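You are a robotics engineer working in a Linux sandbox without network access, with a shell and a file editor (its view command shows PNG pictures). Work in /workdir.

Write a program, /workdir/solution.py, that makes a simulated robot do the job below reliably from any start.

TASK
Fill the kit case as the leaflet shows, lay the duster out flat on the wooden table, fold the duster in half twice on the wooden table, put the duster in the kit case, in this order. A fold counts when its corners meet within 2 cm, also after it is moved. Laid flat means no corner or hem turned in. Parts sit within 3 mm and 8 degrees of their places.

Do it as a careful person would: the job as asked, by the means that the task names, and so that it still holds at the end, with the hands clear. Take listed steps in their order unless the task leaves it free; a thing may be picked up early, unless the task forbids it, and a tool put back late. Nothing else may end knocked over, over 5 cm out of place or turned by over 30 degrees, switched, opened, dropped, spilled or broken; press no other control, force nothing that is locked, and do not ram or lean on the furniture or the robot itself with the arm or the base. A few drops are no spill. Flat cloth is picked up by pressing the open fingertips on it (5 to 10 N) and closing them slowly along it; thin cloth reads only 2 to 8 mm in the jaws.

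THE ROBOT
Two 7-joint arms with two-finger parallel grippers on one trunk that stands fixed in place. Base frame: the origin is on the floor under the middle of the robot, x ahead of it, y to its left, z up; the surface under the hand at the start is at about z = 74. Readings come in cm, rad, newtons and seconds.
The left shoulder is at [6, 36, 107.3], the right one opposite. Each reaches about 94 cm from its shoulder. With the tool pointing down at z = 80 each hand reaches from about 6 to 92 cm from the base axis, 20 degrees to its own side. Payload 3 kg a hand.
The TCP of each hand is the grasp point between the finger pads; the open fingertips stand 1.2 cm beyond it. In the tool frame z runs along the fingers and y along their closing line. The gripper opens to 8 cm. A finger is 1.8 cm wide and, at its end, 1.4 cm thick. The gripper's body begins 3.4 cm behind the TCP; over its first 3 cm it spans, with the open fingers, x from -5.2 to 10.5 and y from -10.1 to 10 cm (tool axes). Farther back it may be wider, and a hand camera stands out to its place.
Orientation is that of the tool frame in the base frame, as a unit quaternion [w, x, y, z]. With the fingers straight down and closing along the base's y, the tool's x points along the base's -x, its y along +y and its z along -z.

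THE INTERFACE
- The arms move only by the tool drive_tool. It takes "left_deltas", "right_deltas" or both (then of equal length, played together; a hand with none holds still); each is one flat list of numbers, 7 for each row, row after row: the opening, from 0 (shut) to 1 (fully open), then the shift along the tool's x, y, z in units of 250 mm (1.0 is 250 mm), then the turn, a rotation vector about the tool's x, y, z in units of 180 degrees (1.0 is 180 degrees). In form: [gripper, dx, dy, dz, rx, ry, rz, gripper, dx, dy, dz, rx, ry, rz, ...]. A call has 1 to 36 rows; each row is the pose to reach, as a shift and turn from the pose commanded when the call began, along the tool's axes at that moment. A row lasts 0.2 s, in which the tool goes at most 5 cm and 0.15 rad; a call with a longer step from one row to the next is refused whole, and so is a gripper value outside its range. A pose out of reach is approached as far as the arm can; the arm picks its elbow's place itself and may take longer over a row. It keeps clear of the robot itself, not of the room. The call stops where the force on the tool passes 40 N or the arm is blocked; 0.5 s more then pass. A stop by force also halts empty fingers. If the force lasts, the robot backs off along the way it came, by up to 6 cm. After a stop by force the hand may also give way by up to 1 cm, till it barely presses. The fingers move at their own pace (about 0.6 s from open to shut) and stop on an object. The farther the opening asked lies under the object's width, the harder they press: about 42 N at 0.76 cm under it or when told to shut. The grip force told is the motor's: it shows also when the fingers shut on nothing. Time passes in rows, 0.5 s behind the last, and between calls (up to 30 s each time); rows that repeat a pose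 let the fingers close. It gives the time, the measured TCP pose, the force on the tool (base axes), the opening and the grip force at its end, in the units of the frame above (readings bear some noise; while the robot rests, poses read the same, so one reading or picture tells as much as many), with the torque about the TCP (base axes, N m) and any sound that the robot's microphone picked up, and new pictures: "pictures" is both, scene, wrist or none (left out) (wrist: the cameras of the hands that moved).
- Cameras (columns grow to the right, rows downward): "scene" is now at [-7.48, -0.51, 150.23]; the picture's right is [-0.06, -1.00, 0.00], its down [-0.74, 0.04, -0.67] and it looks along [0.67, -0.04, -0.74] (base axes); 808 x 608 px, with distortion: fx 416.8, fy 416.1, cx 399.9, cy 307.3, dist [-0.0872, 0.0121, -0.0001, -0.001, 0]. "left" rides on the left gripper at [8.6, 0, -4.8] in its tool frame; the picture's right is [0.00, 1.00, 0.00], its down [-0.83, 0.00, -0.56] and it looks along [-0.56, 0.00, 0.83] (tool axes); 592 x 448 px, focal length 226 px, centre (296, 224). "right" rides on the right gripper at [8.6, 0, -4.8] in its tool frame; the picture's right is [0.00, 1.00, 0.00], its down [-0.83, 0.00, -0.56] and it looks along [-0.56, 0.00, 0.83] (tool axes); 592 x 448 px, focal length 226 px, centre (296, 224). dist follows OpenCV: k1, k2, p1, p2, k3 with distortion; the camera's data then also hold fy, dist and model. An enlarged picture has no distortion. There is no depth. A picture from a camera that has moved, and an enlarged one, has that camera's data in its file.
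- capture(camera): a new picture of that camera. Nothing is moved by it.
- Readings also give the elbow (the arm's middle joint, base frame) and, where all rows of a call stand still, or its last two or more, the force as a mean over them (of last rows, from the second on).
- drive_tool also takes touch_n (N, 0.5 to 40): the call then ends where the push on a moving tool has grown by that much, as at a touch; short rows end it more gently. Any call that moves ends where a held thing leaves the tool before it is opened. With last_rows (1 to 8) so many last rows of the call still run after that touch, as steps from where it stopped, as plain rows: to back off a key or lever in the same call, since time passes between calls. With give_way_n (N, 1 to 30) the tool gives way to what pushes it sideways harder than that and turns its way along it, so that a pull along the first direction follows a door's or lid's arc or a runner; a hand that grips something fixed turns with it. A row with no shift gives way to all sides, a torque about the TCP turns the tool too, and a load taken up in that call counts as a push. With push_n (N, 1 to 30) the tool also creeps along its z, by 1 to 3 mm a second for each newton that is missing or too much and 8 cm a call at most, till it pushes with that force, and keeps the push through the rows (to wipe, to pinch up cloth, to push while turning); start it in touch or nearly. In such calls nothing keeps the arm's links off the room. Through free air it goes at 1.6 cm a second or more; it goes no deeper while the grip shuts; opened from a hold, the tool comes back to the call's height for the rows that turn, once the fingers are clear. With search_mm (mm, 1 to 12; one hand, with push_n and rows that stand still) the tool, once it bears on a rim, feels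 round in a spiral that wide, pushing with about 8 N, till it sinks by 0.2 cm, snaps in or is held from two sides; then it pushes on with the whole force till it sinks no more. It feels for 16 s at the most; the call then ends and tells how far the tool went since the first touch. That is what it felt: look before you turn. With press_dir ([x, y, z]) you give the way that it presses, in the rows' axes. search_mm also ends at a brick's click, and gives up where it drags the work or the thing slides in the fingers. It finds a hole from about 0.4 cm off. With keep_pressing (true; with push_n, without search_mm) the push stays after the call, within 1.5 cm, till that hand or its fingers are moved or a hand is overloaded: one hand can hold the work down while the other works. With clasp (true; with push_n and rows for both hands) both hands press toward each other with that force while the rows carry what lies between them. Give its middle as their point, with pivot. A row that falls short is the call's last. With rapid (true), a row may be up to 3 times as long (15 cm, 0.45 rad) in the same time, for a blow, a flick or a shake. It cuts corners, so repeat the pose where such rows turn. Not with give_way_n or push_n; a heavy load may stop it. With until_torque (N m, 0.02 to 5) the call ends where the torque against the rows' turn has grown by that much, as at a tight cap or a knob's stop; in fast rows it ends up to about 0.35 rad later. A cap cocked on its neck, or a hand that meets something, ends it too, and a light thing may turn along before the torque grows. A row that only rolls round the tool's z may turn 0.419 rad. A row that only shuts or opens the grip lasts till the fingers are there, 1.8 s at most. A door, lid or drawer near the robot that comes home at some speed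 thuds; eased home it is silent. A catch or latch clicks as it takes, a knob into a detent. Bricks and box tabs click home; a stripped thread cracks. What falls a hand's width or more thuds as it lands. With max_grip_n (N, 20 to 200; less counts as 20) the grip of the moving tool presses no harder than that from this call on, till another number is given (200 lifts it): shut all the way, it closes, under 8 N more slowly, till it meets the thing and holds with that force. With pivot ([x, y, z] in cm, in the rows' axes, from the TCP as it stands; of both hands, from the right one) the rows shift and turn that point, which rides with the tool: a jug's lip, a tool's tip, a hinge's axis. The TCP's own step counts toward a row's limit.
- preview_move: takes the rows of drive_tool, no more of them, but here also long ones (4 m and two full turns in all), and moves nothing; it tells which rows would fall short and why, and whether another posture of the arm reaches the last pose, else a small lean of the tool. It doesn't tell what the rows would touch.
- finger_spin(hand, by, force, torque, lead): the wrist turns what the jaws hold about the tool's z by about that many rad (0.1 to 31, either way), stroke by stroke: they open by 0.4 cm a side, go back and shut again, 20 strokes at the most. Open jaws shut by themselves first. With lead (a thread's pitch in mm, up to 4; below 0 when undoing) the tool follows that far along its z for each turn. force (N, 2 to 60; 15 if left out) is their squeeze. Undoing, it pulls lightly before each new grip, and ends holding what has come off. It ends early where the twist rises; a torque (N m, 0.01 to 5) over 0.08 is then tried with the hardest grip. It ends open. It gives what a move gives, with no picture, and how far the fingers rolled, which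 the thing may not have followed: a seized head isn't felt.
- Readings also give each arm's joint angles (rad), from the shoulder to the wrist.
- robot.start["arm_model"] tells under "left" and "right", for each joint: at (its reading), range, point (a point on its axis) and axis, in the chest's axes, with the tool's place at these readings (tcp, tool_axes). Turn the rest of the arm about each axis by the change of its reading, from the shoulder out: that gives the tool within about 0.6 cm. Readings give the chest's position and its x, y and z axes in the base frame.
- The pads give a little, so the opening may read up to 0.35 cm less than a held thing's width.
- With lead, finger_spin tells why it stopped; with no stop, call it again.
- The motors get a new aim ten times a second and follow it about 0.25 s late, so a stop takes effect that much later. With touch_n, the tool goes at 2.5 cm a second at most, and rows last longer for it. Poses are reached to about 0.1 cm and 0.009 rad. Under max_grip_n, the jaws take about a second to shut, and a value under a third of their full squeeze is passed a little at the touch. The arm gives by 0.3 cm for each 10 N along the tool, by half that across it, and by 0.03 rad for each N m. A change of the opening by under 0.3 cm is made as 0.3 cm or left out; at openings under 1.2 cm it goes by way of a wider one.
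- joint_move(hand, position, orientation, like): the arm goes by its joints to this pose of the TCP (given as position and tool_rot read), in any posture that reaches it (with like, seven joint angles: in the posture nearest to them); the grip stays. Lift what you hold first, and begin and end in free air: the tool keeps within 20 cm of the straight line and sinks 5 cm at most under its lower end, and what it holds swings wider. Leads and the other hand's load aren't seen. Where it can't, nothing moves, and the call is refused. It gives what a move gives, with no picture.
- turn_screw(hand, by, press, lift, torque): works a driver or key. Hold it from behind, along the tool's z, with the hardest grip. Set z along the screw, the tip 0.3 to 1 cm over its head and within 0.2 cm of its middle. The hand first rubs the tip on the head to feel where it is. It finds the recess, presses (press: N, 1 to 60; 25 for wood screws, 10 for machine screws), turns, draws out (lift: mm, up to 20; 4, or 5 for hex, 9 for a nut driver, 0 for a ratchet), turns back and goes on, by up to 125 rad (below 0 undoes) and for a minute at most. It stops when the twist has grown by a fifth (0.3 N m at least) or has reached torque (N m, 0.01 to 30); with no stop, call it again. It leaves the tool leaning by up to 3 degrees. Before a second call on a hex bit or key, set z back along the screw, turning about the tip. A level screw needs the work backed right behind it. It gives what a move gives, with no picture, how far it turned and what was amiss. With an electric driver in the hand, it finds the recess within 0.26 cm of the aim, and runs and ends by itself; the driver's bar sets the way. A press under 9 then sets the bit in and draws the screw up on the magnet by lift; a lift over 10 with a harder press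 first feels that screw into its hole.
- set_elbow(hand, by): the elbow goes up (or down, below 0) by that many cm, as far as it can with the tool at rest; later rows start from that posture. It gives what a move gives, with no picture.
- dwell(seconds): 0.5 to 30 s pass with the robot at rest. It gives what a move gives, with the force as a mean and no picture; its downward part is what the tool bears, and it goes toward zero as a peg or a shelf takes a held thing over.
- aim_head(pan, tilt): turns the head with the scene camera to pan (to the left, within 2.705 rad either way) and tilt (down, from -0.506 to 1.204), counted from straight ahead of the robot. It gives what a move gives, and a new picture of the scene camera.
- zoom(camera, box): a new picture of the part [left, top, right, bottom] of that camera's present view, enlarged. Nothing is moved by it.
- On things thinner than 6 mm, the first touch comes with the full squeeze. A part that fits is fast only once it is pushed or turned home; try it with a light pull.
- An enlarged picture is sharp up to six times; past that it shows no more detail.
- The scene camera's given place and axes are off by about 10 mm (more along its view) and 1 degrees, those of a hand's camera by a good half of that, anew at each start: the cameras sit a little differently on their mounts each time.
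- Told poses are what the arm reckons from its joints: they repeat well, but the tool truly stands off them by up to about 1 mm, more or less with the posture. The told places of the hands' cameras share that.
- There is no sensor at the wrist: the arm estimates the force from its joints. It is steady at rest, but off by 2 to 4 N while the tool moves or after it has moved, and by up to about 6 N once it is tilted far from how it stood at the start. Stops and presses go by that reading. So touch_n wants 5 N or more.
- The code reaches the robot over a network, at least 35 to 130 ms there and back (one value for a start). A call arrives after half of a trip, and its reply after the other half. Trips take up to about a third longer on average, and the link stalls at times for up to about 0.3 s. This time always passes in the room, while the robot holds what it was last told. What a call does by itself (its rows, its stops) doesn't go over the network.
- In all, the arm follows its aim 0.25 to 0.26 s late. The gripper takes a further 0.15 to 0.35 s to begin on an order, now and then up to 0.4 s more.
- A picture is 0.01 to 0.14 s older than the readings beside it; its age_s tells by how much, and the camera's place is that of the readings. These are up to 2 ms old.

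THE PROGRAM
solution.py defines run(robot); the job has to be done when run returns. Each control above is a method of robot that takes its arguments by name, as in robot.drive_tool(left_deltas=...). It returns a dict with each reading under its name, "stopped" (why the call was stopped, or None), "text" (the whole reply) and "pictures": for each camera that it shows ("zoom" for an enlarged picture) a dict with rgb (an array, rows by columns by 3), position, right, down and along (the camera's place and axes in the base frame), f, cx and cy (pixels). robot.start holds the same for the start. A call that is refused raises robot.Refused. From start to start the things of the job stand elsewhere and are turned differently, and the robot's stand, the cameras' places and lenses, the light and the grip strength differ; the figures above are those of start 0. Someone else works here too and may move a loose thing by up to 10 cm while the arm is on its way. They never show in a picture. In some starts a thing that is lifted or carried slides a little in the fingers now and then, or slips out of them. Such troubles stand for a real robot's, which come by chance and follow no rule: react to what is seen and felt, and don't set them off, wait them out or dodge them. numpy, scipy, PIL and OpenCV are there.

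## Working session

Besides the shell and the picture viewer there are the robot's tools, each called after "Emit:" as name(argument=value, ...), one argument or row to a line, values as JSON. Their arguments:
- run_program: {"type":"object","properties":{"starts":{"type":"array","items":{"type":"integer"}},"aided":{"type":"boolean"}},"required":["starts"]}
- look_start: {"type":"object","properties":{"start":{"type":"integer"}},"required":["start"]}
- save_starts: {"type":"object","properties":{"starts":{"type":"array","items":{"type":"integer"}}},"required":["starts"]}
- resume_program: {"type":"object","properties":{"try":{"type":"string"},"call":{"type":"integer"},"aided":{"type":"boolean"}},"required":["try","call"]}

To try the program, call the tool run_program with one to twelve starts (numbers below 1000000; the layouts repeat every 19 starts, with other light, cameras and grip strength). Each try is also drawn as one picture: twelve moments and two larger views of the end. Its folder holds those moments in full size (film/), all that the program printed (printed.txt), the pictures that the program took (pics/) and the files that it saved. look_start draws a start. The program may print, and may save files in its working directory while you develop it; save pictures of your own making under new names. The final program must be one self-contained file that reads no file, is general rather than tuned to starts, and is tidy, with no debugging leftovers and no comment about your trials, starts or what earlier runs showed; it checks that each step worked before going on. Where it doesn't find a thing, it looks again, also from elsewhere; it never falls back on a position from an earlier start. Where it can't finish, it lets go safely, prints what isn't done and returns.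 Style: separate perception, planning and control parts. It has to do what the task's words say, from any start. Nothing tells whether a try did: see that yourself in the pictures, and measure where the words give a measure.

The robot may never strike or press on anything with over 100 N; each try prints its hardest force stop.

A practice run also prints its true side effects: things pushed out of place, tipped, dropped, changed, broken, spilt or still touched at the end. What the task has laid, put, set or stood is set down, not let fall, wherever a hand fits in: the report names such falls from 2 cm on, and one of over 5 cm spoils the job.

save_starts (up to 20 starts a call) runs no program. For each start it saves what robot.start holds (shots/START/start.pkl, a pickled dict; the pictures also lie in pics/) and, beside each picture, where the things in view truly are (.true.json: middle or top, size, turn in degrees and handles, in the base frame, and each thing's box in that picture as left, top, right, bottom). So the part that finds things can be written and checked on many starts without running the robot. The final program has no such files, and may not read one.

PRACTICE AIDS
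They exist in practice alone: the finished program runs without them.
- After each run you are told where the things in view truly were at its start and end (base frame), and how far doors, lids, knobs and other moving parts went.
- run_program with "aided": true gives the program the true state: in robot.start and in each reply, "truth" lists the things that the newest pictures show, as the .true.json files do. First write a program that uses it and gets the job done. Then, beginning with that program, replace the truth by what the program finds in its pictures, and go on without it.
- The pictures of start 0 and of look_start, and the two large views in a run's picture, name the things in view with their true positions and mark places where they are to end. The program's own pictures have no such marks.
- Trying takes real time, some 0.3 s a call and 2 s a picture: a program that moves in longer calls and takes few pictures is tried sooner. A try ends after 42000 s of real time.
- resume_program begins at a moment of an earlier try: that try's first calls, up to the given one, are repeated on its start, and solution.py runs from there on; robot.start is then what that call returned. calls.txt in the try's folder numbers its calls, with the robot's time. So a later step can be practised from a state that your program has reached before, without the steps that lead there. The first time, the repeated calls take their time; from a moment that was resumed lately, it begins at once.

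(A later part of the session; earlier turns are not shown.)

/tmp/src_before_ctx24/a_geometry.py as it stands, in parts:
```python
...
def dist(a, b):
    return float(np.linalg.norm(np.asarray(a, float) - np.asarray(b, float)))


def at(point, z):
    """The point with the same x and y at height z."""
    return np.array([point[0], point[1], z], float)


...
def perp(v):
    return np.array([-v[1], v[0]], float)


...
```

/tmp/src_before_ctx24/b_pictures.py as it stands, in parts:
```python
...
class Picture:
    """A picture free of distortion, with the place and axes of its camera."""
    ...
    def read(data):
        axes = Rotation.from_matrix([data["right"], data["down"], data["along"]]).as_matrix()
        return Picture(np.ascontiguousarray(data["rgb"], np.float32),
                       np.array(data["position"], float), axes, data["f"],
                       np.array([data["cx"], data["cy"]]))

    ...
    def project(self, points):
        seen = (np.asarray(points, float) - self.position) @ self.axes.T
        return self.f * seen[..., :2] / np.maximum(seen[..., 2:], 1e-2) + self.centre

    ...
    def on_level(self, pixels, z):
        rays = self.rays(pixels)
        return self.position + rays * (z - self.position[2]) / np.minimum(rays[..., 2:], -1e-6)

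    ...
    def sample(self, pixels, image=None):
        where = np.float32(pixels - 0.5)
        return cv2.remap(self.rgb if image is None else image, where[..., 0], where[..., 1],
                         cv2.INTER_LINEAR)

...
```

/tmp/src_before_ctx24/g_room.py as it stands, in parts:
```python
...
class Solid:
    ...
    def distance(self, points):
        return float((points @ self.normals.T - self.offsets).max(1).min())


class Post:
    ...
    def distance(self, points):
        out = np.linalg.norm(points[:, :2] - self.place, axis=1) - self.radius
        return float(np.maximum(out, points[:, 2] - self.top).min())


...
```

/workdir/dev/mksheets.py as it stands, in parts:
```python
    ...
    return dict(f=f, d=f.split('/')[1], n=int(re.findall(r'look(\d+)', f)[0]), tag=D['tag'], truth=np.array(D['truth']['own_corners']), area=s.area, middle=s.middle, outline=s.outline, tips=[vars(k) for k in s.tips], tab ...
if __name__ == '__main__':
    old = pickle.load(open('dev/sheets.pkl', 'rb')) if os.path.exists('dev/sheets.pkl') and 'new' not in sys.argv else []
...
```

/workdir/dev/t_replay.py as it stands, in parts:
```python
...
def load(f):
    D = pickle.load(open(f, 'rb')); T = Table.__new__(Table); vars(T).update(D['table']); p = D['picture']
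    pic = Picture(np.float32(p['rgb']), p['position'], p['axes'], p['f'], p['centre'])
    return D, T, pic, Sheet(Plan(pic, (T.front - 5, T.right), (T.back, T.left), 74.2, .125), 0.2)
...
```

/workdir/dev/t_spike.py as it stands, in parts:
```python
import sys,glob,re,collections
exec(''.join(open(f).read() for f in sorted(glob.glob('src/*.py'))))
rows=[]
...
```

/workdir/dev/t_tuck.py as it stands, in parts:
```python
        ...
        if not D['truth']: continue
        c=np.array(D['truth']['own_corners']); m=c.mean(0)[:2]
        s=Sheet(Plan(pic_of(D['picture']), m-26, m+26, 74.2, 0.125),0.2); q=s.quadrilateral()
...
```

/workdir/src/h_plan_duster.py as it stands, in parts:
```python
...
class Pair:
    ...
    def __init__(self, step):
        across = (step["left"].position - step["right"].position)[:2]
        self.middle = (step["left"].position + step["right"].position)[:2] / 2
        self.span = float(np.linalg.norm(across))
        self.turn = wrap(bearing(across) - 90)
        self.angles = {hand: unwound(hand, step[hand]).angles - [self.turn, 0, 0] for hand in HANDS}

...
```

View /workdir/v/a.png

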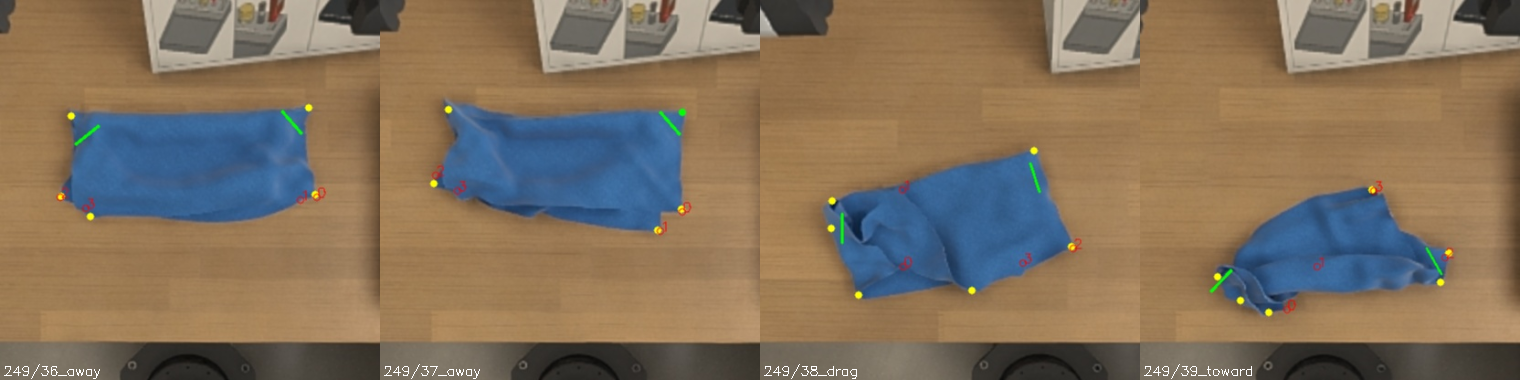

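```bash
cd /workdir; for s in 247 249 251 252 255 257 260 261 262 264; do grep -E '^(LOOK .* stowed|FOLDED stowed|REL look|REACH|STOWED)' runs/085_start$s/log.txt | awk -v s=$s '/^LOOK/{n=$2; on=1; out=s"/"n} on&&/^FOLDED/{out=out" "$3" "$4" "$5" "$6" "$7" "$8} on&&/^REL/{sub(/.*\] \[\[/,"[["); sub(/ top.*/,""); out=out" "$0} on&&/^REACH/{out=out" R"$3} on&&/^STOWED/{print out, $2; on=0}'; done
```

```text
247/13 [16.4 16.4 16.7 16.4] 275 slant [[0.4, -0.2, 0.2], [0.9, 0.4, 0.4], [0.8, -0.5, 0.8]] max 1.2 R-0.3 R-0.43 True
247/31 [16.5 16.6 16.3 16.2] 274 slant [[0.1, -0.2, 0.2], [0.3, -0.3, 1.2], [0.3, -0.6, 1.2]] max 1.4 R0.62 R-0.24 True
247/42 [16.4 16.4 16.2 16.4] 272 slant [[-0.2, -0.2, 0.6], [0.0, 0.4, 0.8], [0.7, -0.8, 1.8]] max 2.1 R0.55 R-0.61 True
249/15 [16.8 17.4 17.8 16.3] 291 slant [[0.6, -0.6, 0.9], [2.3, 0.0, 1.5], [2.0, -1.3, 1.3]] max 2.7 False
249/27 [16.4 16.4 16.4 16.2] 272 slant [[2.2, 0.3, 0.5], [0.2, 0.1, 0.7], [1.2, -0.2, 1.8]] max 2.3 R0.75 R-0.76 True
251/20 [16.6 16.5 16. 16.2] 270 slant [[0.8, 0.1, 0.1], [0.3, 0.0, 1.6], [0.5, -0.8, 1.4]] max 1.7 R1.46 R-0.23 True
252/19 [16.9 16.3 16. 16.7] 275 slant [[-0.1, -0.6, 0.4], [0.3, 0.7, 1.3], [0.6, -0.7, 1.2]] max 1.6 R0.97 R-3.97 False
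255/16 [16.8 16.3 15.9 16.4] 272 slant [[0.6, -0.1, 0.6], [0.7, 0.7, 0.8], [0.6, -0.1, 1.0]] max 1.3 R1.48 R-1.23 False
255/39 [16.5 16.3 16.5 16.7] 276 slant [[0.5, 0.2, 0.7], [0.7, 0.7, 0.9], [0.7, -0.1, 1.6]] max 1.7 R0.63 R-5.27 False
257/21 [16.7 16.6 16.2 16.2] 273 slant [[0.3, 0.0, 0.7], [0.1, -0.1, 0.9], [0.2, -0.3, 1.4]] max 1.4 R0.69 R-0.54 True
257/52 [16.7 16.3 15.9 16.5] 270 slant [[0.0, -0.7, 0.1], [0.1, -0.2, 1.2], [-0.4, -1.7, 1.0]] max 2.0 R0.8 R-0.53 True
257/68 [16.8 16.3 15.9 16.4] 271 slant [[-0.1, -0.3, 0.5], [-0.1, 0.2, 0.8], [-0.3, -1.4, 0.8]] max 1.6 R0.63 R-0.61 True
260/12 [16.6 16.5 16.2 16.3] 273 slant [[0.1, 0.0, 0.1], [0.1, 0.2, 0.4], [0.2, -0.9, 1.2]] max 1.5 R0.61 R-0.63 True
261/36 [16.6 16.3 16.3 16.6] 275 slant [[0.1, -0.5, 0.0], [0.3, 0.6, 0.7], [0.4, -0.8, 1.5]] max 1.7 R0.95 R-0.93 False
261/54 [16.6 16.6 16.4 16.4] 276 slant [[0.6, 0.1, 0.1], [0.9, -0.3, 1.4], [0.6, -0.7, 1.2]] max 1.7 R0.75 R-0.33 True
262/12 [16.4 16.4 16.4 17.1] 278 slant [[0.2, 0.1, 0.1], [0.4, 1.0, 0.2], [0.3, -0.3, 0.6]] max 1.4 R-0.03 R-0.56 True
262/29 [16.6 15.8 16.4 17.4] 277 slant [[-0.2, -0.2, 0.2], [0.0, 1.3, 0.0], [-0.5, -0.2, 0.6]] max 1.7 False
264/11 [16.9 16.3 16. 16.4] 273 slant [[0.1, 0.5, 0.1], [0.3, 0.8, 0.3], [0.1, -0.1, 1.3]] max 1.4 R0.4 R-3.57 False
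264/44 [16.7 16.9 16.5 16.8] 280 slant [[0.5, 0.0, 0.7], [1.2, 0.5, 0.2], [1.3, -1.4, 0.3]] max 1.9 R0.69 R-1.06 False
```

```bash
cd /workdir; grep -n -B7 -A1 'SCOOP fold2 False' runs/085_start252/log.txt | cut -c1-330 | head -50; grep -n 'FOLDED fold2' runs/085_start{252,260,259,262,264}/log.txt | cut -c1-170
```

```text
758-REL look [37.6 14.2 74.3] [[-0.3, -0.4, 0.0], [-9.8, -32.3, 0.5], [-9.8, -32.1, -0.2]] max 33.8 top 75.0 [7.96, 8.0] call 839
759-   #841 t=1467.6 r5  r [ 27.99 -62.05 113.91] a=[0 0 0] F=[ 2  0 -1] w=8.0 e=-4 
760-   PREVIEW left hand would fall short: row 2 (row 2: the arm would meet the other arm; short by 1.0 cm and 0.017 rad; no clear posture reaches the last pose from here; it does with the tool turned by [-0.227, 0.14, 0.0] rad about the base axes)
761-   PREVIEW left hand would fall short: row 2 (row 2: the arm would meet the other arm; short by 11.3 cm and 0.0 rad; no clear posture reaches the last pose from here; it does with the tool turned by [-0.227, 0.14, 0.0] rad about the base axes)
762-   #845 t=1470.6 r10  l [ 33.94  41.98 112.03] a=[0 0 0] F=[ 1  0 -1] w=7.96 e=4 
763-   #846 t=1471.6 joint_move left 0 
764-   PREVIEW left hand would fall short: row 3 (row 3: the arm would meet the other arm; short by 14.3 cm and 0.0 rad; no clear posture reaches the last pose from here; it does with the tool turned by [-0.227, 0.14, 0.0] rad about the base axes)
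765:SCOOP fold2 False left 7.96
766-REL scooped [37.6 14.2 74.3] [[-0.3, -0.4, 0.0], [-9.8, -32.3, 0.5], [-9.8, -32.1, -0.2]] max 33.8 top 75.0 [7.96, 8.0] call 848
767-   PREVIEW left hand would fall short: row 2 (row 2: the arm would meet the other arm; short by 1.7 cm and 0.017 rad; no clear posture reaches the last pose from here; it does with the tool turned by [-0.227, 0.122, 0.0] rad about the base axes)
768-   PREVIEW left hand would fall short: row 3 (row 3: the arm would meet the other arm; short by 13.4 cm and 0.0 rad; no clear posture reaches the last pose from here; it does with the tool turned by [-0.227, 0.122, 0.0] rad about the base axes)
769-   #852 t=1473.0 r1  l [ 34.02  41.97 111.95] a=[0 0 0] F=[-1  1  0] w=7.96 e=0 
770-   #853 t=1473.8 joint_move left 0 
771-   PREVIEW left hand would fall short: row 3 (row 3: the arm would meet the other arm; short by 14.4 cm and 0.0 rad; no clear posture reaches the last pose from here; it does with the tool turned by [-0.227, 0.122, 0.0] rad about the base axes)
772:SCOOP fold2 False left 7.96
773-REL scooped [37.6 14.2 74.3] [[-0.3, -0.4, 0.0], [-9.8, -32.3, 0.5], [-9.8, -32.1, -0.2]] max 33.8 top 75.0 [7.96, 8.0] call 855
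774-   PREVIEW left hand would fall short: row 2 (row 2: the arm would meet the other arm; short by 1.8 cm and 0.017 rad; no clear posture reaches the last pose from here; it does with the tool turned by [-0.244, 0.087, 0.0] rad about the base axes)
775-   PREVIEW left hand would fall short: row 3 (row 3: the arm would meet the other arm; short by 13.4 cm and 0.0 rad; no clear posture reaches the last pose from here; it does with the tool turned by [-0.244, 0.087, 0.0] rad about the base axes)
776-   #859 t=1475.3 r1  l [ 33.94  42.   111.94] a=[0 0 0] F=[ 1  1 -1] w=7.96 e=0 
777-   #860 t=1476.1 joint_move left 0 
778-   PREVIEW left hand would fall short: row 3 (row 3: the arm would meet the other arm; short by 13.4 cm and 0.0 rad; no clear posture reaches the last pose from here; it does with the tool turned by [-0.244, 0.087, 0.0] rad about the base axes)
779:SCOOP fold2 False left 7.96
780-REL scooped [37.6 14.2 74.3] [[-0.3, -0.4, 0.0], [-9.8, -32.3, 0.5], [-9.8, -32.1, -0.2]] max 33.8 top 75.0 [7.96, 8.0] call 862
--
784-REL look [37.6 14.2 74.3] [[-0.3, -0.4, 0.0], [-9.8, -32.3, 0.5], [-9.8, -32.1, -0.2]] max 33.8 top 75.0 [7.96, 8.0] call 866
785-   #868 t=1482.2 r5  r [ 28.01 -62.06 114.06] a=[0 0 0] F=[ 1  1 -2] w=8.0 e=-4 
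786-   PREVIEW left hand would fall short: row 2 (row 2: the arm would meet the other arm; short by 1.0 cm and 0.017 rad; no clear posture reaches the last pose from here; it does with the tool turned by [-0.227, 0.14, 0.0] rad about the base axes)
787-   PREVIEW left hand would fall short: row 2 (row 2: the arm would meet the other arm; short by 11.3 cm and 0.0 rad; no clear posture reaches the last pose from here; it does with the tool turned by [-0.227, 0.14, 0.0] rad about the base axes)
788-   #872 t=1485.2 r10  l [ 33.99  42.   111.92] a=[0 0 0] F=[1 0 1] w=7.96 e=0 
789-   #873 t=1486.8 joint_move left 0 
790-   PREVIEW left hand would fall short: row 3 (row 3: the arm would meet the other arm; short by 13.4 cm and 0.0 rad; no clear posture reaches the last pose from here; it does with the tool turned by [-0.227, 0.14, 0.0] rad about the base axes)
791:SCOOP fold2 False left 7.96
792-REL scooped [37.6 14.2 74.3] [[-0.3, -0.4, 0.0], [-9.8, -32.3, 0.5], [-9.8, -32.1, -0.2]] max 33.8 top 75.0 [7.96, 8.0] call 875
793-   PREVIEW left hand would fall short: row 2 (row 2: the arm would meet the other arm; short by 1.7 cm and 0.017 rad; no clear posture reaches the last pose from here; it does with the tool turned by [-0.244, 0.122, 0.0] rad about the base axes)
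794-   PREVIEW left hand would fall short: row 3 (row 3: the arm would meet the other arm; short by 13.3 cm and 0.0 rad; no clear posture reaches the last pose from here; it does with the tool turned by [-0.244, 0.122, 0.0] rad about the base axes)
795-   #879 t=1488.2 r1  l [ 34.07  42.06 112.04] a=[0 0 0] F=[-1  2  0] w=7.96 e=0 
796-   #880 t=1489.0 joint_move left 0 
797-   PREVIEW left hand would fall short: row 3 (row 3: the arm would meet the other arm; short by 14.4 cm and 0.0 rad; no clear posture reaches the last pose from here; it does with the tool turned by [-0.227, 0.122, 0.0] rad about the base axes)
798:SCOOP fold2 False left 7.96
799-REL scooped [37.6 14.2 74.3] [[-0.3, -0.4, 0.0], [-9.8, -32.3, 0.5], [-9.8, -32.1, -0.2]] max 33.8 top 75.0 [7.96, 8.0] call 882
800-   PREVIEW left hand would fall short: row 2 (row 2: the arm would meet the other arm; short by 1.7 cm and 0.017 rad; no clear posture reaches the last pose from here; it does with the tool turned by [-0.244, 0.087, 0.0] rad about the base axes)
801-   PREVIEW left hand would fall short: row 3 (row 3: the arm would meet the other arm; short by 13.4 cm and 0.0 rad; no clear posture reaches the last pose from here; it does with the tool turned by [-0.244, 0.087, 0.0] rad about the base axes)
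802-   #886 t=1490.5 r1  l [ 34.    42.07 111.99] a=[0 0 0] F=[-1  2  1] w=7.96 e=0 
803-   #887 t=1491.3 joint_move left 0 
804-   PREVIEW left hand would fall short: row 3 (row 3: the arm would meet the other arm; short by 13.3 cm and 0.0 rad; no clear posture reaches the last pose from here; it does with the tool turned by [-0.244, 0.087, 0.0] rad about the base axes)
805:SCOOP fold2 False left 7.96
806-REL scooped [37.6 14.2 74.3] [[-0.3, -0.4, 0.0], [-9.8, -32.3, 0.5], [-9.8, -32.1, -0.2]] max 33.8 top 75.0 [7.96, 8.0] call 889
runs/085_start252/log.txt:453:FOLDED fold2 [16.5 33.4 16.6 33.8] 562 slant -0.5 [[36.7, 15.8], [36.3, -18.0]]
runs/085_start252/log.txt:463:FOLDED fold2 [16.5 33.7 16.5 33.7] 563 slant -17.2 [[37.7, 14.3], [27.6, -17.9]]
runs/085_start252/log.txt:653:FOLDED fold2 [16.8 33.3 15.2 34.1] 544 slant -4.1 [[39.2, 17.2], [36.2, -16.7]]
runs/085_start252/log.txt:747:FOLDED fold2 [16.5 33.2 16.5 33.5] 557 slant -0.2 [[36.6, 15.6], [36.5, -17.9]]
runs/085_start252/log.txt:757:FOLDED fold2 [16.5 33.5 16.4 33.4] 557 slant -16.9 [[37.4, 14.0], [27.6, -17.9]]
runs/085_start252/log.txt:783:FOLDED fold2 [16.6 33.5 16.4 33.4] 557 slant -16.9 [[37.3, 14.0], [27.6, -17.9]]
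runs/085_start252/log.txt:1086:FOLDED fold2 [16.6 33.  15.6 33.4] 539 slant -5.4 [[39.3, 16.9], [35.9, -16.3]]
runs/085_start260/log.txt:281:FOLDED fold2 [16.5 33.6 16.6 33.4] 562 slant 2.4 [[36.8, 14.8], [38.3, -18.6]]
runs/085_start260/log.txt:291:FOLDED fold2 [16.5 33.8 16.5 33.3] 560 slant -17.1 [[37.3, 13.9], [27.6, -18.0]]
runs/085_start260/log.txt:485:FOLDED fold2 [16.4 32.5 16.8 33.7] 553 slant 3.7 [[36.4, 14.3], [38.6, -19.4]]
runs/085_start260/log.txt:495:FOLDED fold2 [16.5 32.9 16.6 33.6] 551 slant -16.8 [[37.7, 14.2], [27.8, -17.9]]
runs/085_start260/log.txt:521:FOLDED fold2 [16.5 32.8 16.6 33.6] 551 slant -16.8 [[37.7, 14.2], [27.8, -17.9]]
runs/085_start260/log.txt:1283:FOLDED fold2 [16.3 32.8 16.5 33.8] 551 slant -0.0 [[36.3, 15.6], [36.5, -18.2]]
runs/085_start260/log.txt:1293:FOLDED fold2 [16.3 33.4 16.4 33.5] 552 slant -16.5 [[37.4, 14.2], [28.0, -17.9]]
runs/085_start259/log.txt:290:FOLDED fold2 [17.4 32.6 16.1 35.6] 567 slant -6.5 [[39.6, 18.3], [34.9, -16.9]]
runs/085_start259/log.txt:1281:FOLDED fold2 [16.4 33.2 16.5 33.9] 557 slant -0.2 [[36.1, 15.7], [36.2, -18.2]]
runs/085_start259/log.txt:1291:FOLDED fold2 [16.4 33.6 16.4 33.7] 558 slant -17.1 [[37.7, 14.4], [27.8, -17.9]]
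runs/085_start259/log.txt:1317:FOLDED fold2 [16.4 33.6 16.4 33.8] 558 slant -17.0 [[37.6, 14.4], [27.8, -17.9]]
runs/085_start262/log.txt:274:FOLDED fold2 [16.7 33.5 16.6 33.6] 563 slant -0.5 [[31.6, 21.9], [31.3, -11.7]]
runs/085_start262/log.txt:284:FOLDED fold2 [16.6 33.7 16.4 33.4] 560 slant -23.6 [[35.8, 19.1], [22.4, -11.5]]
runs/085_start262/log.txt:613:FOLDED fold2 [16.6 33.6 16.4 33.4] 559 slant -0.2 [[31.9, 21.7], [31.6, -11.7]]
runs/085_start262/log.txt:623:FOLDED fold2 [16.6 33.8 16.2 33.4] 557 slant -23.8 [[36.1, 19.0], [22.4, -11.4]]
runs/085_start262/log.txt:1065:FOLDED fold2 [16.6 33.6 16.4 33.8] 563 slant 0.7 [[31.3, 21.8], [31.6, -12.0]]
runs/085_start262/log.txt:1075:FOLDED fold2 [16.6 33.6 16.3 33.6] 557 slant -23.7 [[36.1, 19.3], [22.4, -11.5]]
runs/085_start264/log.txt:283:FOLDED fold2 [16.6 33.3 16.5 33.4] 557 slant 0.4 [[31.2, 21.2], [31.4, -12.2]]
runs/085_start264/log.txt:293:FOLDED fold2 [16.4 33.5 16.5 33.3] 555 slant -23.3 [[35.8, 18.7], [22.6, -11.9]]
runs/085_start264/log.txt:526:FOLDED fold2 [15.7 32.4 16.6 34.6] 542 slant 4.5 [[32.1, 21.1], [35.4, -13.3]]
runs/085_start264/log.txt:713:FOLDED fold2 [16.4 33.2 16.4 33.7] 554 slant -1.6 [[32.2, 21.8], [31.3, -12.0]]
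runs/085_start264/log.txt:724:FOLDED fold2 [16.3 33.5 16.3 33.6] 553 slant -23.6 [[36.2, 18.8], [22.7, -12.0]]
runs/085_start264/log.txt:740:FOLDED fold2 [16.3 33.5 16.3 33.7] 553 slant -23.6 [[36.2, 18.7], [22.7, -12.1]]
runs/085_start264/log.txt:868:FOLDED fold2 [16.4 33.2 16.4 33.5] 553 slant 0.9 [[31.3, 21.2], [31.8, -12.4]]
runs/085_start264/log.txt:878:FOLDED fold2 [16.3 33.6 16.3 33.4] 552 slant -23.3 [[36.0, 18.7], [22.7, -12.0]]
runs/085_start264/log.txt:906:FOLDED fold2 [16.3 33.5 16.3 33.3] 552 slant -23.3 [[35.9, 18.6], [22.7, -12.0]]
runs/085_start264/log.txt:1206:FOLDED fold2 [16.6 33.4 16.5 33.6] 559 slant -1.2 [[31.6, 21.6], [30.7, -11.9]]
runs/085_start264/log.txt:1216:FOLDED fold2 [16.5 33.4 16.5 33.4] 556 slant -4.9 [[32.3, 21.2], [29.3, -12.0]]
runs/085_start264/log.txt:1226:FOLDED fold2 [16.5 33.6 16.3 33.4] 556 slant -23.3 [[36.0, 18.5], [22.5, -12.1]]
runs/085_start264/log.txt:1244:FOLDED fold2 [16.4 33.4 16.4 33.5] 555 slant -22.3 [[35.6, 18.4], [22.8, -12.5]]
```

```bash
cd /workdir; sed -n 455,480p runs/085_start252/log.txt | cut -c1-250; echo ...; sed -n 749,760p runs/085_start252/log.txt | cut -c1-250; echo; sed -n 286,300p runs/085_start262/log.txt | cut -c1-330;  echo; sed -n 726,745p runs/085_start264/log.txt | cut -c1-330
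```

```text
   #508 t=887.1 r10  l [42.44 11.69 80.93] a=[-1  8  0] F=[-1  1  1] w=3.0 e=-3 | r [ 41.57 -14.    80.99] a=[0 8 0] F=[ 0 -1 -1] w=3.04 e=-3 
   #509 t=888.6 r1  l [42.14 11.8  78.42] a=[-1  8  0] F=[1 0 1] w=3.0 e=-4 | r [ 41.97 -14.08  78.43] a=[0 8 0] F=[ 1  0 -1] w=3.04 e=-3 
   #510 t=889.8 r2  l [42.2  11.77 75.94] a=[-1  8  0] F=[ 0  2 -1] w=3.0 e=-4 | r [ 41.84 -14.16  75.86] a=[-1  8  0] F=[ 1  0 -1] w=3.04 e=-4 
   #511 t=894.6 r21 {'push_n': 7.0, 'press_dir': [-0.14171203704406632, -0.0010720072162754908, 0.989904878985005]} l [41.86  8.84 75.53] a=[-17   8   0] F=[0 4 8] w=3.04 e=-3 | r [ 34.1  -15.81  75.56] a=[-18   8   0] F=[4 1 9] w=3.0 e=-3 
   #512 t=895.8 r3  l [41.75  8.83 80.74] a=[-17   8   0] F=[0 3 0] w=3.0 e=-3 | r [ 33.86 -15.92  80.62] a=[-18   8   0] F=[ 2 -1 -3] w=3.04 e=-1 
   #513 t=896.8 r2  l [41.8   8.84 88.04] a=[-17   8   0] F=[0 2 0] w=3.0 e=-1 | r [ 33.84 -15.84  88.05] a=[-18   8   0] F=[ 1  0 -2] w=3.04 e=3 
   #515 t=899.9 r8  l [ 45.08  -1.43 115.93] a=[ 0 20  0] F=[1 0 0] w=8.0 e=-1 | r [ 34.3  -43.34 109.93] a=[0 0 0] F=[ 0 -1 -1] w=8.0 e=-2 
LOOK 16 fold2 t 899.9 call 517 area 563 short 10.1 ([[27.6, -17.9, 74.0], [37.5, 14.0, 74.2], [37.8, 14.4, 74.1], [27.8, -17.8, 73.8]], 0.52, 74.8)
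FOLDED fold2 [16.5 33.7 16.5 33.7] 563 slant -17.2 [[37.7, 14.3], [27.6, -17.9]]
REL look [37.8 14.4 74.1] [[-0.3, -0.4, 0.1], [-10.2, -32.3, -0.1], [-10.0, -32.2, -0.3]] max 33.9 top 74.8 [8.0, 8.0] call 517
   #519 t=902.2 r5  r [ 27.92 -61.97 113.97] a=[0 0 0] F=[1 0 0] w=8.0 e=-11 
   #521 t=906.6 r9  l [ 30.27 -19.12  83.51] a=[-32   0  38] F=[-1  2 -1] w=8.0 e=8 
   #523 t=911.9 r19 {'touch_n': 10} l [ 30.09 -19.11  74.34] a=[-32   0  38] F=[-1  3  1] w=8.0 e=8 
   #524 t=915.1 r13  l [ 30.19 -13.37  78.02] a=[-32   0  38] F=[-2  2 -1] w=8.0 e=9 
   #525 t=918.2 r9  l [ 28.71 -15.77  76.86] a=[-32   0  38] F=[-1  2  1] w=0.23 e=9 
SCOOP fold2 True left 0.23
REL scooped [37.8 14.4 74.1] [[-0.3, -0.4, 0.1], [-8.1, -31.9, 4.1], [-8.2, -31.5, 3.6]] max 33.2 top 78.2 [0.23, 8.0] call 526
   #528 t=919.9 set_elbow right -2 
   #529 t=926.0 r24  r [ 42.5  -20.24  84.09] a=[163 -16  -3] F=[ 0  0 -2] w=4.99 e=1 
   #530 t=927.0 r2  r [ 42.57 -20.06  78.78] a=[163 -16  -3] F=[ 0 -1 -2] w=4.99 e=3 
   #531 t=928.2 r2  r [ 42.5  -20.15  76.27] a=[163 -16  -3] F=[ 3 -1 -1] w=4.99 e=3 
   #532 t=931.8 r11 {'push_n': 9.0, 'press_dir': [0.2742984991890078, 0.049574091473524214, 0.9603659421268711], 'max_grip_n': 30} r [ 42.61 -20.08  75.58] a=[163 -16  -3] F=[1 1 6] w=0.27 e=3 
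   #533 t=932.6 r1 {'max_grip_n': 200} r [ 42.47 -20.18  75.78] a=[163 -16  -3] F=[ 1  0 -2] w=0.23 e=3 
PINCH fold2 0 {'right': 0.23} g [0.23, 0.27] [(5.0, 9.0, [163, -16, -3], 25, 0.473)]
   #534 t=936.2 r15  l [32.51 -1.88 89.74] a=[-19  -8   2] F=[-1  1 -1] w=0.23 e=1 | r [46.6  -6.97 88.78] a=[163 -27   0] F=[ 1  0 -2] w=0.23 e=1 
REL carried [39.  13.5 74.1] [[-0.4, -0.4, 0.1], [-5.2, -15.8, 17.5], [-5.3, -15.9, 17.0]] max 24.1 top 91.6 [0.23, 0.23] call 535
...
   #830 t=1453.0 r10  l [42.07 11.86 80.99] a=[0 8 0] F=[ 0  1 -2] w=3.0 e=3 | r [ 42.04 -13.98  80.94] a=[0 8 0] F=[0 0 0] w=2.96 e=-6 
   #831 t=1453.9 r1  l [42.05 11.56 78.4 ] a=[0 8 0] F=[0 0 0] w=3.0 e=3 | r [ 42.07 -13.97  78.42] a=[0 8 0] F=[0 0 0] w=2.96 e=-7 
   #832 t=1454.9 r2  l [42.05 11.6  75.99] a=[0 8 0] F=[-1  1  0] w=3.0 e=4 | r [ 42.04 -13.85  75.93] a=[0 8 0] F=[1 0 0] w=2.96 e=-8 
   #833 t=1460.5 r21 {'push_n': 7.0, 'press_dir': [-0.13761080688571453, 0.0033378034001235106, 0.9904744374698453]} l [41.51  8.55 75.55] a=[-17   8   0] F=[0 0 6] w=2.96 e=4 | r [ 34.08 -15.72  75.57] a=[-17   8   0] F=[4 0 8] w=2.96 e=-6 
   #834 t=1461.7 r3  l [41.46  8.64 80.7 ] a=[-17   8   0] F=[0 0 1] w=2.96 e=4 | r [ 33.93 -15.83  80.75] a=[-17   8   0] F=[ 1  0 -2] w=2.96 e=-4 
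   #835 t=1462.7 r2  l [41.52  8.65 88.08] a=[-17   8   0] F=[ 0  0 -1] w=2.96 e=1 | r [ 33.96 -15.82  87.9 ] a=[-17   8   0] F=[ 0 -1 -3] w=2.96 e=8 
   #837 t=1465.2 r8  l [ 45.08  -1.33 116.02] a=[ 0 20  0] F=[ 0  0 -2] w=7.96 e=1 | r [ 33.9  -43.36 110.06] a=[0 0 0] F=[ 0  1 -2] w=8.0 e=5 
LOOK 33 fold2 t 1465.2 call 839 area 557 short 10.1 ([[37.6, 14.2, 74.3], [27.8, -17.9, 74.1], [27.8, -18.1, 74.8], [37.3, 13.8, 74.3]], 0.51, 75.0)
FOLDED fold2 [16.5 33.5 16.4 33.4] 557 slant -16.9 [[37.4, 14.0], [27.6, -17.9]]
REL look [37.6 14.2 74.3] [[-0.3, -0.4, 0.0], [-9.8, -32.3, 0.5], [-9.8, -32.1, -0.2]] max 33.8 top 75.0 [7.96, 8.0] call 839
   #841 t=1467.6 r5  r [ 27.99 -62.05 113.91] a=[0 0 0] F=[ 2  0 -1] w=8.0 e=-4 
   PREVIEW left hand would fall short: row 2 (row 2: the arm would meet the other arm; short by 1.0 cm and 0.017 rad; no clear posture reaches the last pose from here; it does with the tool turned by [-0.227, 0.14, 0.0] rad about the base axes)

   #322 t=563.9 r3  r [ 28.09 -47.08 114.06] a=[0 0 0] F=[ 1  0 -1] w=8.01 e=-5 
   PREVIEW left hand would fall short: row 2 (row 2: the arm would meet the other arm; short by 0.6 cm and 0.017 rad; no clear posture reaches the last pose from here; it does with the tool turned by [-0.227, 0.14, 0.0] rad about the base axes)
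   PREVIEW left hand would fall short: row 2 (row 2: the arm would meet the other arm; short by 9.5 cm and 0.0 rad; no clear posture reaches the last pose from here; it does with the tool turned by [-0.227, 0.14, 0.0] rad about the base axes)
   #326 t=567.5 r9  l [ 33.83  41.92 111.98] a=[0 0 0] F=[0 1 2] w=7.98 e=5 
   #327 t=569.4 joint_move left 0 
   PREVIEW left hand would fall short: row 3 (row 3: the arm would meet the other arm; short by 10.6 cm and 0.0 rad; no clear posture reaches the last pose from here; it does with the tool turned by [-0.227, 0.14, 0.0] rad about the base axes)
SCOOP fold2 False left 7.98
REL scooped [35.9 19.1 74.4] [[0.0, 0.1, 0.2], [-13.6, -30.8, -0.7], [-13.4, -30.7, -0.9]] max 33.8 top 75.0 [7.98, 8.01] call 329
   #331 t=573.8 r14  l [ 24.51 -12.86  83.41] a=[-26   0  38] F=[1 0 1] w=7.98 e=-13 
   #333 t=574.9 set_elbow left -12 
   #334 t=579.3 r19 {'touch_n': 10} l [ 24.79 -12.85  74.37] a=[-26   0  38] F=[2 0 0] w=7.98 e=-13 
   #335 t=582.5 r13  l [24.81 -6.99 78.04] a=[-26   0  38] F=[ 0 -1 -1] w=7.98 e=-13 
   #336 t=585.3 r9  l [23.48 -9.58 76.99] a=[-26   0  38] F=[ 1  0 -2] w=0.22 e=-13 
SCOOP fold2 True left 0.22
REL scooped [35.8 19.1 74.4] [[-0.1, 0.0, 0.2], [-11.6, -30.4, 4.0], [-11.6, -30.2, 3.7]] max 32.8 top 78.4 [0.22, 8.01] call 337

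   #803 t=1381.7 r5  r [ 27.86 -56.92 114.2 ] a=[0 0 0] F=[1 1 1] w=7.97 e=-19 
   #805 t=1384.2 r9  l [ 24.92 -13.53  83.37] a=[-32   0  38] F=[1 3 1] w=7.96 e=10 
   #807 t=1385.5 set_elbow left 5 
   #808 t=1389.6 r18 {'touch_n': 10} l [ 25.11 -13.38  74.4 ] a=[-32   0  38] F=[1 3 1] w=7.96 e=5 
   #809 t=1392.8 r13  l [25.03 -7.66 78.02] a=[-32   0  38] F=[2 2 0] w=7.96 e=5 
   #810 t=1395.5 r9  l [23.45 -9.9  76.91] a=[-32   0  38] F=[ 3  3 -1] w=0.14 e=5 
SCOOP fold2 True left 0.14
REL scooped [36.4 19.  74.8] [[-0.3, -1.0, -0.2], [-12.1, -30.9, 2.8], [-12.6, -30.7, 1.2]] max 33.3 top 77.6 [0.14, 7.97] call 811
   #812 t=1396.5 r1  r [ 27.9  -56.92 114.16] a=[0 0 0] F=[2 0 0] w=6.99 e=-18 
   #813 t=1399.5 r12  l [ 25.04 -13.49  83.43] a=[-32   0  38] F=[1 4 0] w=7.96 e=5 
   #814 t=1400.4 r2  l [ 25.04 -13.5   88.  ] a=[-32   0  38] F=[1 4 0] w=7.96 e=4 
   #816 t=1401.4 set_elbow right -18 
   #817 t=1404.0 r9  l [ 39.99   4.56 116.09] a=[ 0 20  0] F=[ 2  2 -1] w=7.96 e=0 | r [ 28.98 -37.32 110.02] a=[0 0 0] F=[ 0 -1  1] w=7.97 e=-4 
LOOK 32 fold2 t 1404.0 call 819 area 553 short 10.2 ([[36.4, 19.0, 74.9], [22.7, -11.6, 73.9], [22.8, -11.9, 75.0], [36.1, 18.0, 74.6]], 0.51, 75.4)
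FOLDED fold2 [16.3 33.5 16.3 33.7] 553 slant -23.6 [[36.2, 18.7], [22.7, -12.1]]
REL look [36.4 19.  74.9] [[-0.3, -1.0, -0.3], [-13.6, -30.9, 0.1], [-13.7, -30.6, -1.0]] max 33.8 top 75.4 [7.96, 7.97] call 819
   #821 t=1406.2 r5  r [ 28.11 -57.04 113.92] a=[0 0 0] F=[1 0 1] w=7.97 e=-17 
   #823 t=1408.7 r9  l [ 24.82 -13.41  83.42] a=[-32   0  38] F=[2 3 0] w=7.96 e=4 
   #825 t=1413.1 r19 {'touch_n': 10} l [ 25.12 -13.51  74.38] a=[-32   0  38] F=[2 2 0] w=7.96 e=5 
   #826 t=1416.3 r13  l [25.04 -7.67 78.01] a=[-32   0  38] F=[ 2  3 -1] w=7.96 e=5 
```

```bash
cd /workdir; cat > /tmp/t.py <<'E'
import glob,re,pickle,numpy as np
TX=[70,70,65,75,65,65,75,80,65,75,70,70,65,65,75,60,75,60,75]
rows=[]
for d in sorted(glob.glob('runs/08[0125]_*')+glob.glob('runs/077_*')):
    st=int(d.split('start')[1]); F=TX[st%19]-35; last=None
    t=pickle.load(open(d+'/look01.pkl','rb'))['table']['front'] if glob.glob(d+'/look01.pkl') else 0
    for l in open(d+'/log.txt'):
        m=re.match(r'LOOK (\d+) fold2 .*\((\[\[.*\]\])',l)
        if m: c=np.array(eval(m[2])); last=c[np.argsort(c[:,1])[:2]]; n=m[1]
        m=re.match(r'FOLDED fold2 .* slant (\S+)',l)
        if m: sl=float(m[1])
        m=re.match(r'SCOOP fold2 True left (\S+)',l)
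        if m: rows.append((F,round(t-F,1),sl,*(F-last[:,0]).round(1),*(last[:,2]-74).round(1),float(m[1]),d[5:]+':'+n))
for r in sorted(rows,key=lambda r:(r[0],r[-2])): print(*r)
E
python3 /tmp/t.py
```

```text
25 0.0 -22.3 2.2 1.9 0.8 0.4 0.12 085_start264:58
25 0.0 -23.6 2.3 2.3 0.8 -0.3 0.14 085_start264:31
25 0.0 -23.6 2.2 2.3 1.0 -0.1 0.14 085_start264:32
25 0.0 -23.3 2.5 2.3 0.2 -0.1 0.14 085_start264:57
25 0.0 -23.3 2.3 2.1 1.2 0.4 0.17 085_start264:40
25 0.0 -23.3 2.4 1.8 1.5 0.7 0.19 085_start264:41
25 0.0 -23.3 2.3 2.4 -0.8 -0.4 0.2 085_start264:8
25 0.0 -23.4 2.5 2.4 0.3 0.2 0.22 082_start245:11
25 0.0 -23.6 2.7 2.5 -0.3 -0.5 0.22 085_start262:9
25 0.0 -23.8 2.7 2.4 -0.4 -0.6 0.22 085_start262:26
25 0.0 -23.7 2.3 2.0 -0.9 -1.0 0.22 085_start262:49
30 0.1 -16.5 1.9 2.0 -0.8 0.4 0.2 085_start260:59
30 0.1 -17.0 2.3 2.1 -0.5 1.4 0.22 081_start211:19
30 -0.2 -17.8 2.8 2.5 0.7 -0.1 0.22 085_start249:12
30 0.1 -17.4 2.0 2.4 -0.3 -0.6 0.23 081_start222:12
30 0.1 -17.2 2.4 2.2 0.0 -0.2 0.23 085_start252:16
30 0.1 -17.2 2.8 2.4 -0.1 0.0 0.24 077_start198:8
30 0.1 -17.5 2.2 1.9 -1.0 -0.6 0.24 081_start214:17
30 0.1 -17.2 2.2 2.0 -0.6 -0.6 0.24 082_start240:10
30 0.1 -17.4 2.4 2.4 -0.8 -0.9 0.24 085_start251:17
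30 0.1 -17.4 2.1 2.3 1.4 0.1 0.24 085_start255:13
30 0.1 -17.1 2.3 2.0 -0.5 1.2 0.24 085_start255:36
30 0.1 -17.0 2.6 1.8 0.2 0.8 0.24 085_start259:64
30 0.1 -17.0 2.4 1.9 -0.9 1.3 0.25 077_start203:16
30 0.1 -17.1 2.6 2.7 0.0 0.0 0.25 085_start260:9
30 0.1 -16.9 2.3 2.2 0.0 0.2 0.26 081_start213:25
30 -0.2 -18.0 1.9 2.6 -1.5 0.3 0.26 085_start249:24
35 0.2 -10.7 1.7 1.9 -1.2 -0.8 0.23 085_start257:18
35 0.2 -10.9 2.5 2.1 0.4 -0.4 0.24 081_start220:7
35 0.2 -11.1 2.1 2.0 0.0 0.4 0.24 081_start220:30
35 0.2 -10.9 2.0 1.8 0.8 0.6 0.24 085_start247:10
35 0.2 -10.7 1.8 1.8 -0.6 -0.4 0.24 085_start247:28
35 0.2 -11.0 2.2 2.5 -1.1 -0.8 0.25 082_start228:8
35 0.2 -11.0 2.1 2.1 -0.8 -0.5 0.25 082_start228:28
35 0.2 -10.9 1.7 2.2 -0.7 0.2 0.26 085_start247:39
35 0.2 -11.1 2.0 2.1 -0.3 -0.4 0.26 085_start257:49
35 0.2 -11.0 2.2 2.1 0.4 0.2 0.26 085_start257:65
35 0.2 -12.4 2.7 2.6 0.0 0.2 0.29 077_start190:12
35 0.2 -12.6 2.7 2.5 -0.2 -0.1 0.29 077_start190:13
40 0.0 -10.7 2.1 2.1 -0.4 0.6 0.23 082_start244:11
40 0.3 -10.4 2.0 1.3 -0.3 2.3 0.23 085_start261:21
40 0.3 -10.6 2.1 2.1 -0.4 -0.1 0.24 082_start242:19
40 0.3 -11.1 2.1 1.9 -0.3 1.0 0.24 082_start242:36
40 0.0 -10.7 2.4 2.3 -0.1 0.3 0.25 082_start231:18
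40 -0.3 -10.8 2.7 2.7 0.3 0.4 0.25 082_start246:9
40 0.0 -10.5 2.5 2.4 -0.4 -0.5 0.26 077_start193:22
40 0.0 -11.1 2.5 2.6 -0.2 0.5 0.26 082_start237:8
40 0.0 -11.0 2.4 2.6 -0.7 -0.3 0.26 082_start237:27
40 0.3 -11.4 2.0 2.1 -0.6 0.6 0.27 077_start199:9
40 0.3 -10.9 1.9 1.7 0.4 -0.9 0.27 085_start261:33
40 0.3 -10.6 1.8 1.4 -0.2 0.1 0.27 085_start261:51
45 0.1 -10.9 2.5 2.2 0.1 -0.2 0.25 082_start235:14
45 0.1 -10.9 2.2 2.3 -0.3 0.4 0.26 081_start216:18
45 0.1 -10.8 2.6 2.9 -0.2 0.1 0.27 077_start197:20
```

```bash
cd /workdir; cat dev/meet.py
```

```text
import sys,re,glob
for run in sys.argv[1:]:
  for d in sorted(glob.glob(f'runs/{run}_start*')):
    r=[];last=''
    for l in open(d+'/log.txt'):
        if l.startswith('REACH'): r.append(l.split()[2])
        if l.startswith('MEET'): m=l.split()[1]
        if l.startswith('REL met'):
            try: diff=round(float(r[0])-float(r[1]),2)
            except Exception: diff=None
            print(d[-3:], r, diff, m, re.sub(r'\[\d\.\d+, \d\.\d+\] call','c',l[8:].strip()))
            r=[]
```

```bash
cd /workdir; cat > dev/t_reach.py <<'E'
import sys,glob,pickle,itertools
exec(''.join(open(f).read() for f in sorted(glob.glob('src/*.py'))))
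def pic_of(p): return Picture(np.float32(p['rgb']), p['position'], p['axes'], p['f'], p['centre'])
tiles=[]
for a in sys.argv[1:]:
    st, n = a.split(':')
    for k in (1, 0):
        D = pickle.load(open(f'runs/{st}/reach{int(n):02d}_{k}.pkl', 'rb')); P = pic_of(D['picture']); c = np.array(D['truth']['own_corners'])
        im = np.uint8(np.clip(P.rgb[..., ::-1] * 1.3, 0, 255)).copy()
        for p in P.project(c): cv2.circle(im, tuple(map(int, p)), 3, (0, 0, 255), 1)
        m = P.project(D['corner']); R = 7 * P.f / dist(P.position, D['corner'])
        im = cv2.resize(cv2.getRectSubPix(im, (int(2 * R), int(2 * R)), tuple(map(float, m))), (300, 300))
        cv2.putText(im, f"{st[-3:]}/{n} {k}", (5, 20), 0, .6, (0, 255, 0)); tiles.append(im)
tiles += [tiles[0] * 0] * (-len(tiles) % 6)
cv2.imwrite('v/a.png', np.vstack([np.hstack(tiles[k:k + 6]) for k in range(0, len(tiles), 6)]))
E
python3 dev/t_reach.py 085_start252:19 085_start255:16 085_start255:39 085_start264:11 085_start261:36 085_start264:44 085_start247:42 085_start249:27 085_start247:13
```

```text
(no output)
```

View /workdir/v/a.png

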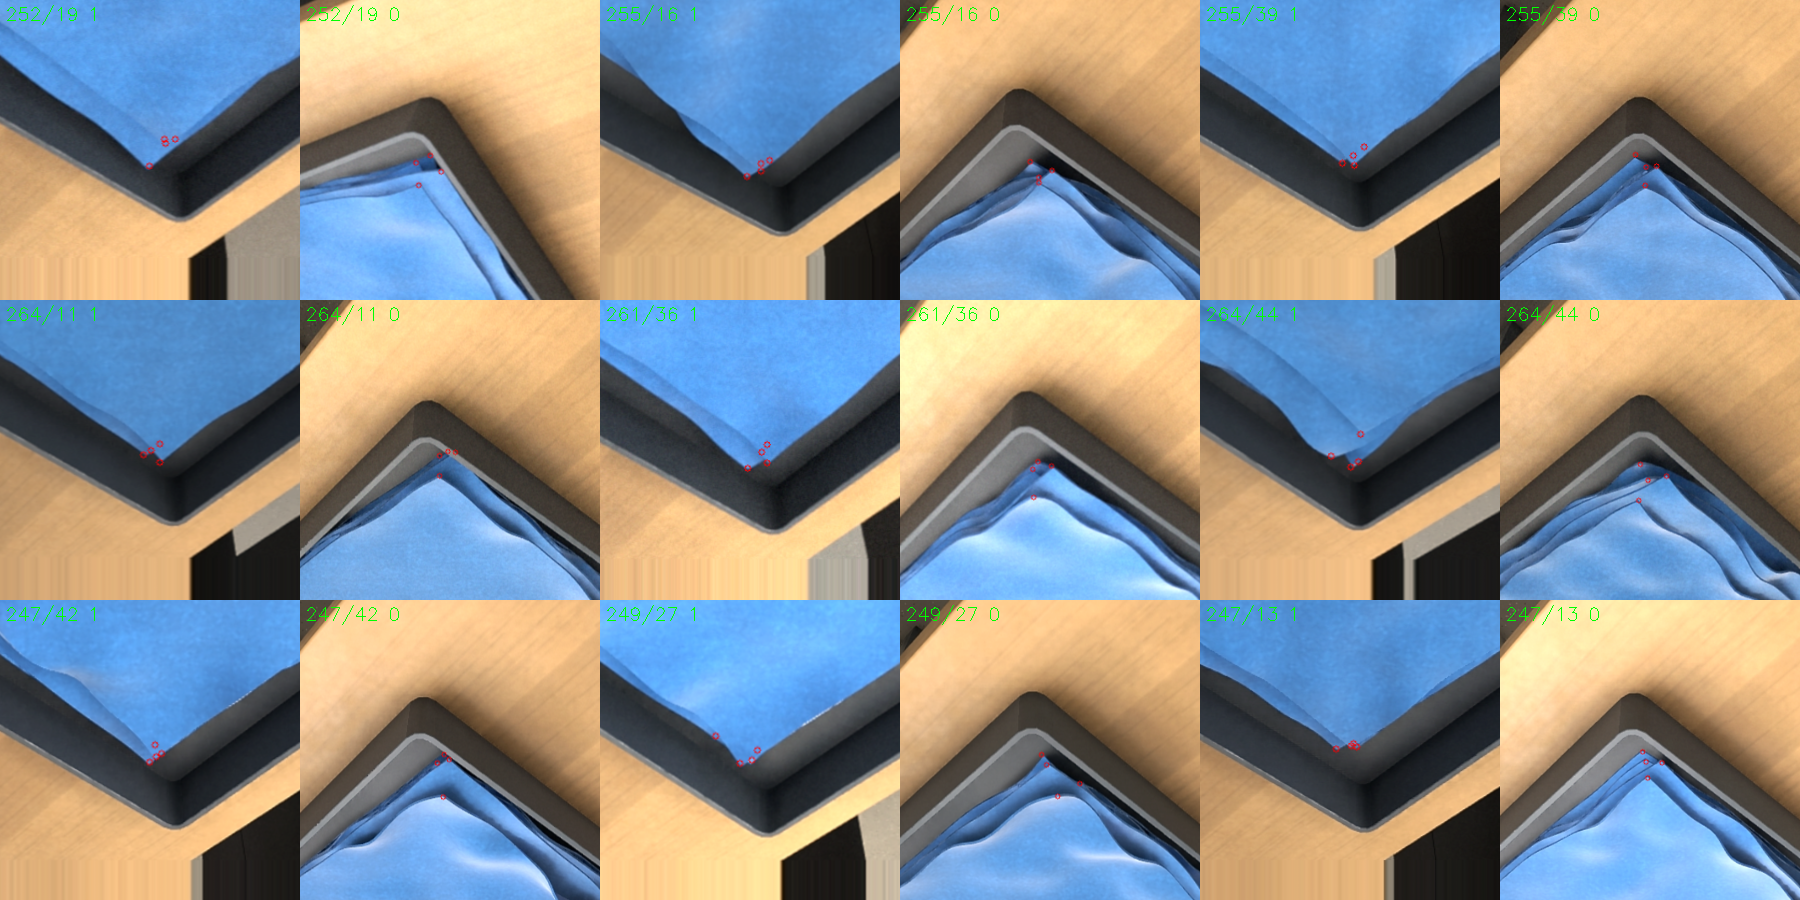

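```bash
cd /workdir; ls runs/*/reach*_0.pkl | wc -l; cat > dev/reachdata.py <<'E'
import sys,glob,pickle,itertools
exec(''.join(open(f).read() for f in sorted(glob.glob('src/*.py'))))
def pic_of(p): return Picture(np.float32(p['rgb']), p['position'], p['axes'], p['f'], p['centre'])
def samples(k=0):
    for f in sorted(glob.glob(f'runs/*/reach*_{k}.pkl')):
        D = pickle.load(open(f, 'rb')); c = np.array(D['truth']['own_corners'])
        D['name'] = f.split('start')[1][:3] + '/' + f[-8:-6]; D['c'] = c; D['P'] = pic_of(D['picture']); D['file'] = f
        D['max'] = spatial.distance.pdist(c).max(); D['flat'] = spatial.distance.pdist(c[:, :2]).max(); D['tray'] = D['corner'][2] > 74.3
        yield D
def rect(D, cell=0.04, R=(5.5, 1.5, 3.5)):
    o = D['outward']; u, v = np.meshgrid(np.arange(R[1], -R[0], -cell), np.arange(-R[2], R[2], cell), indexing='ij')
    pts = D['corner'] + u[..., None] * at(o, 0) + v[..., None] * at(perp(o), 0)
    seen = D['P'].on_level(D['P'].project(D['c']), D['corner'][2]) - D['corner']
    return D['P'].sample(D['P'].project(pts)), np.c_[(seen[:, :2] @ perp(o) + R[2]) / cell, (R[1] - seen[:, :2] @ o) / cell]
if __name__ == '__main__':
    tiles = []
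    for D in sorted(samples(), key=lambda D: (D['tray'], D['max'])):
        rgb, px = rect(D); im = np.uint8(np.clip(rgb[..., ::-1] * 1.25, 0, 255)).copy()
        for p in px: cv2.circle(im, tuple(map(int, p)), 2, (0, 0, 255), 1)
        cv2.putText(im, f"{D['name']} {D['max']:.1f} {D['flat']:.1f}", (3, 168), 0, .45, (0, 0, 0)); tiles.append(im[:175, :175])
    tiles += [tiles[0] * 0] * (-len(tiles) % 10)
    cv2.imwrite('v/a.png', np.vstack([np.hstack(tiles[k:k + 10]) for k in range(0, len(tiles), 10)]))
E
python3 dev/reachdata.py
```

```text
49
```

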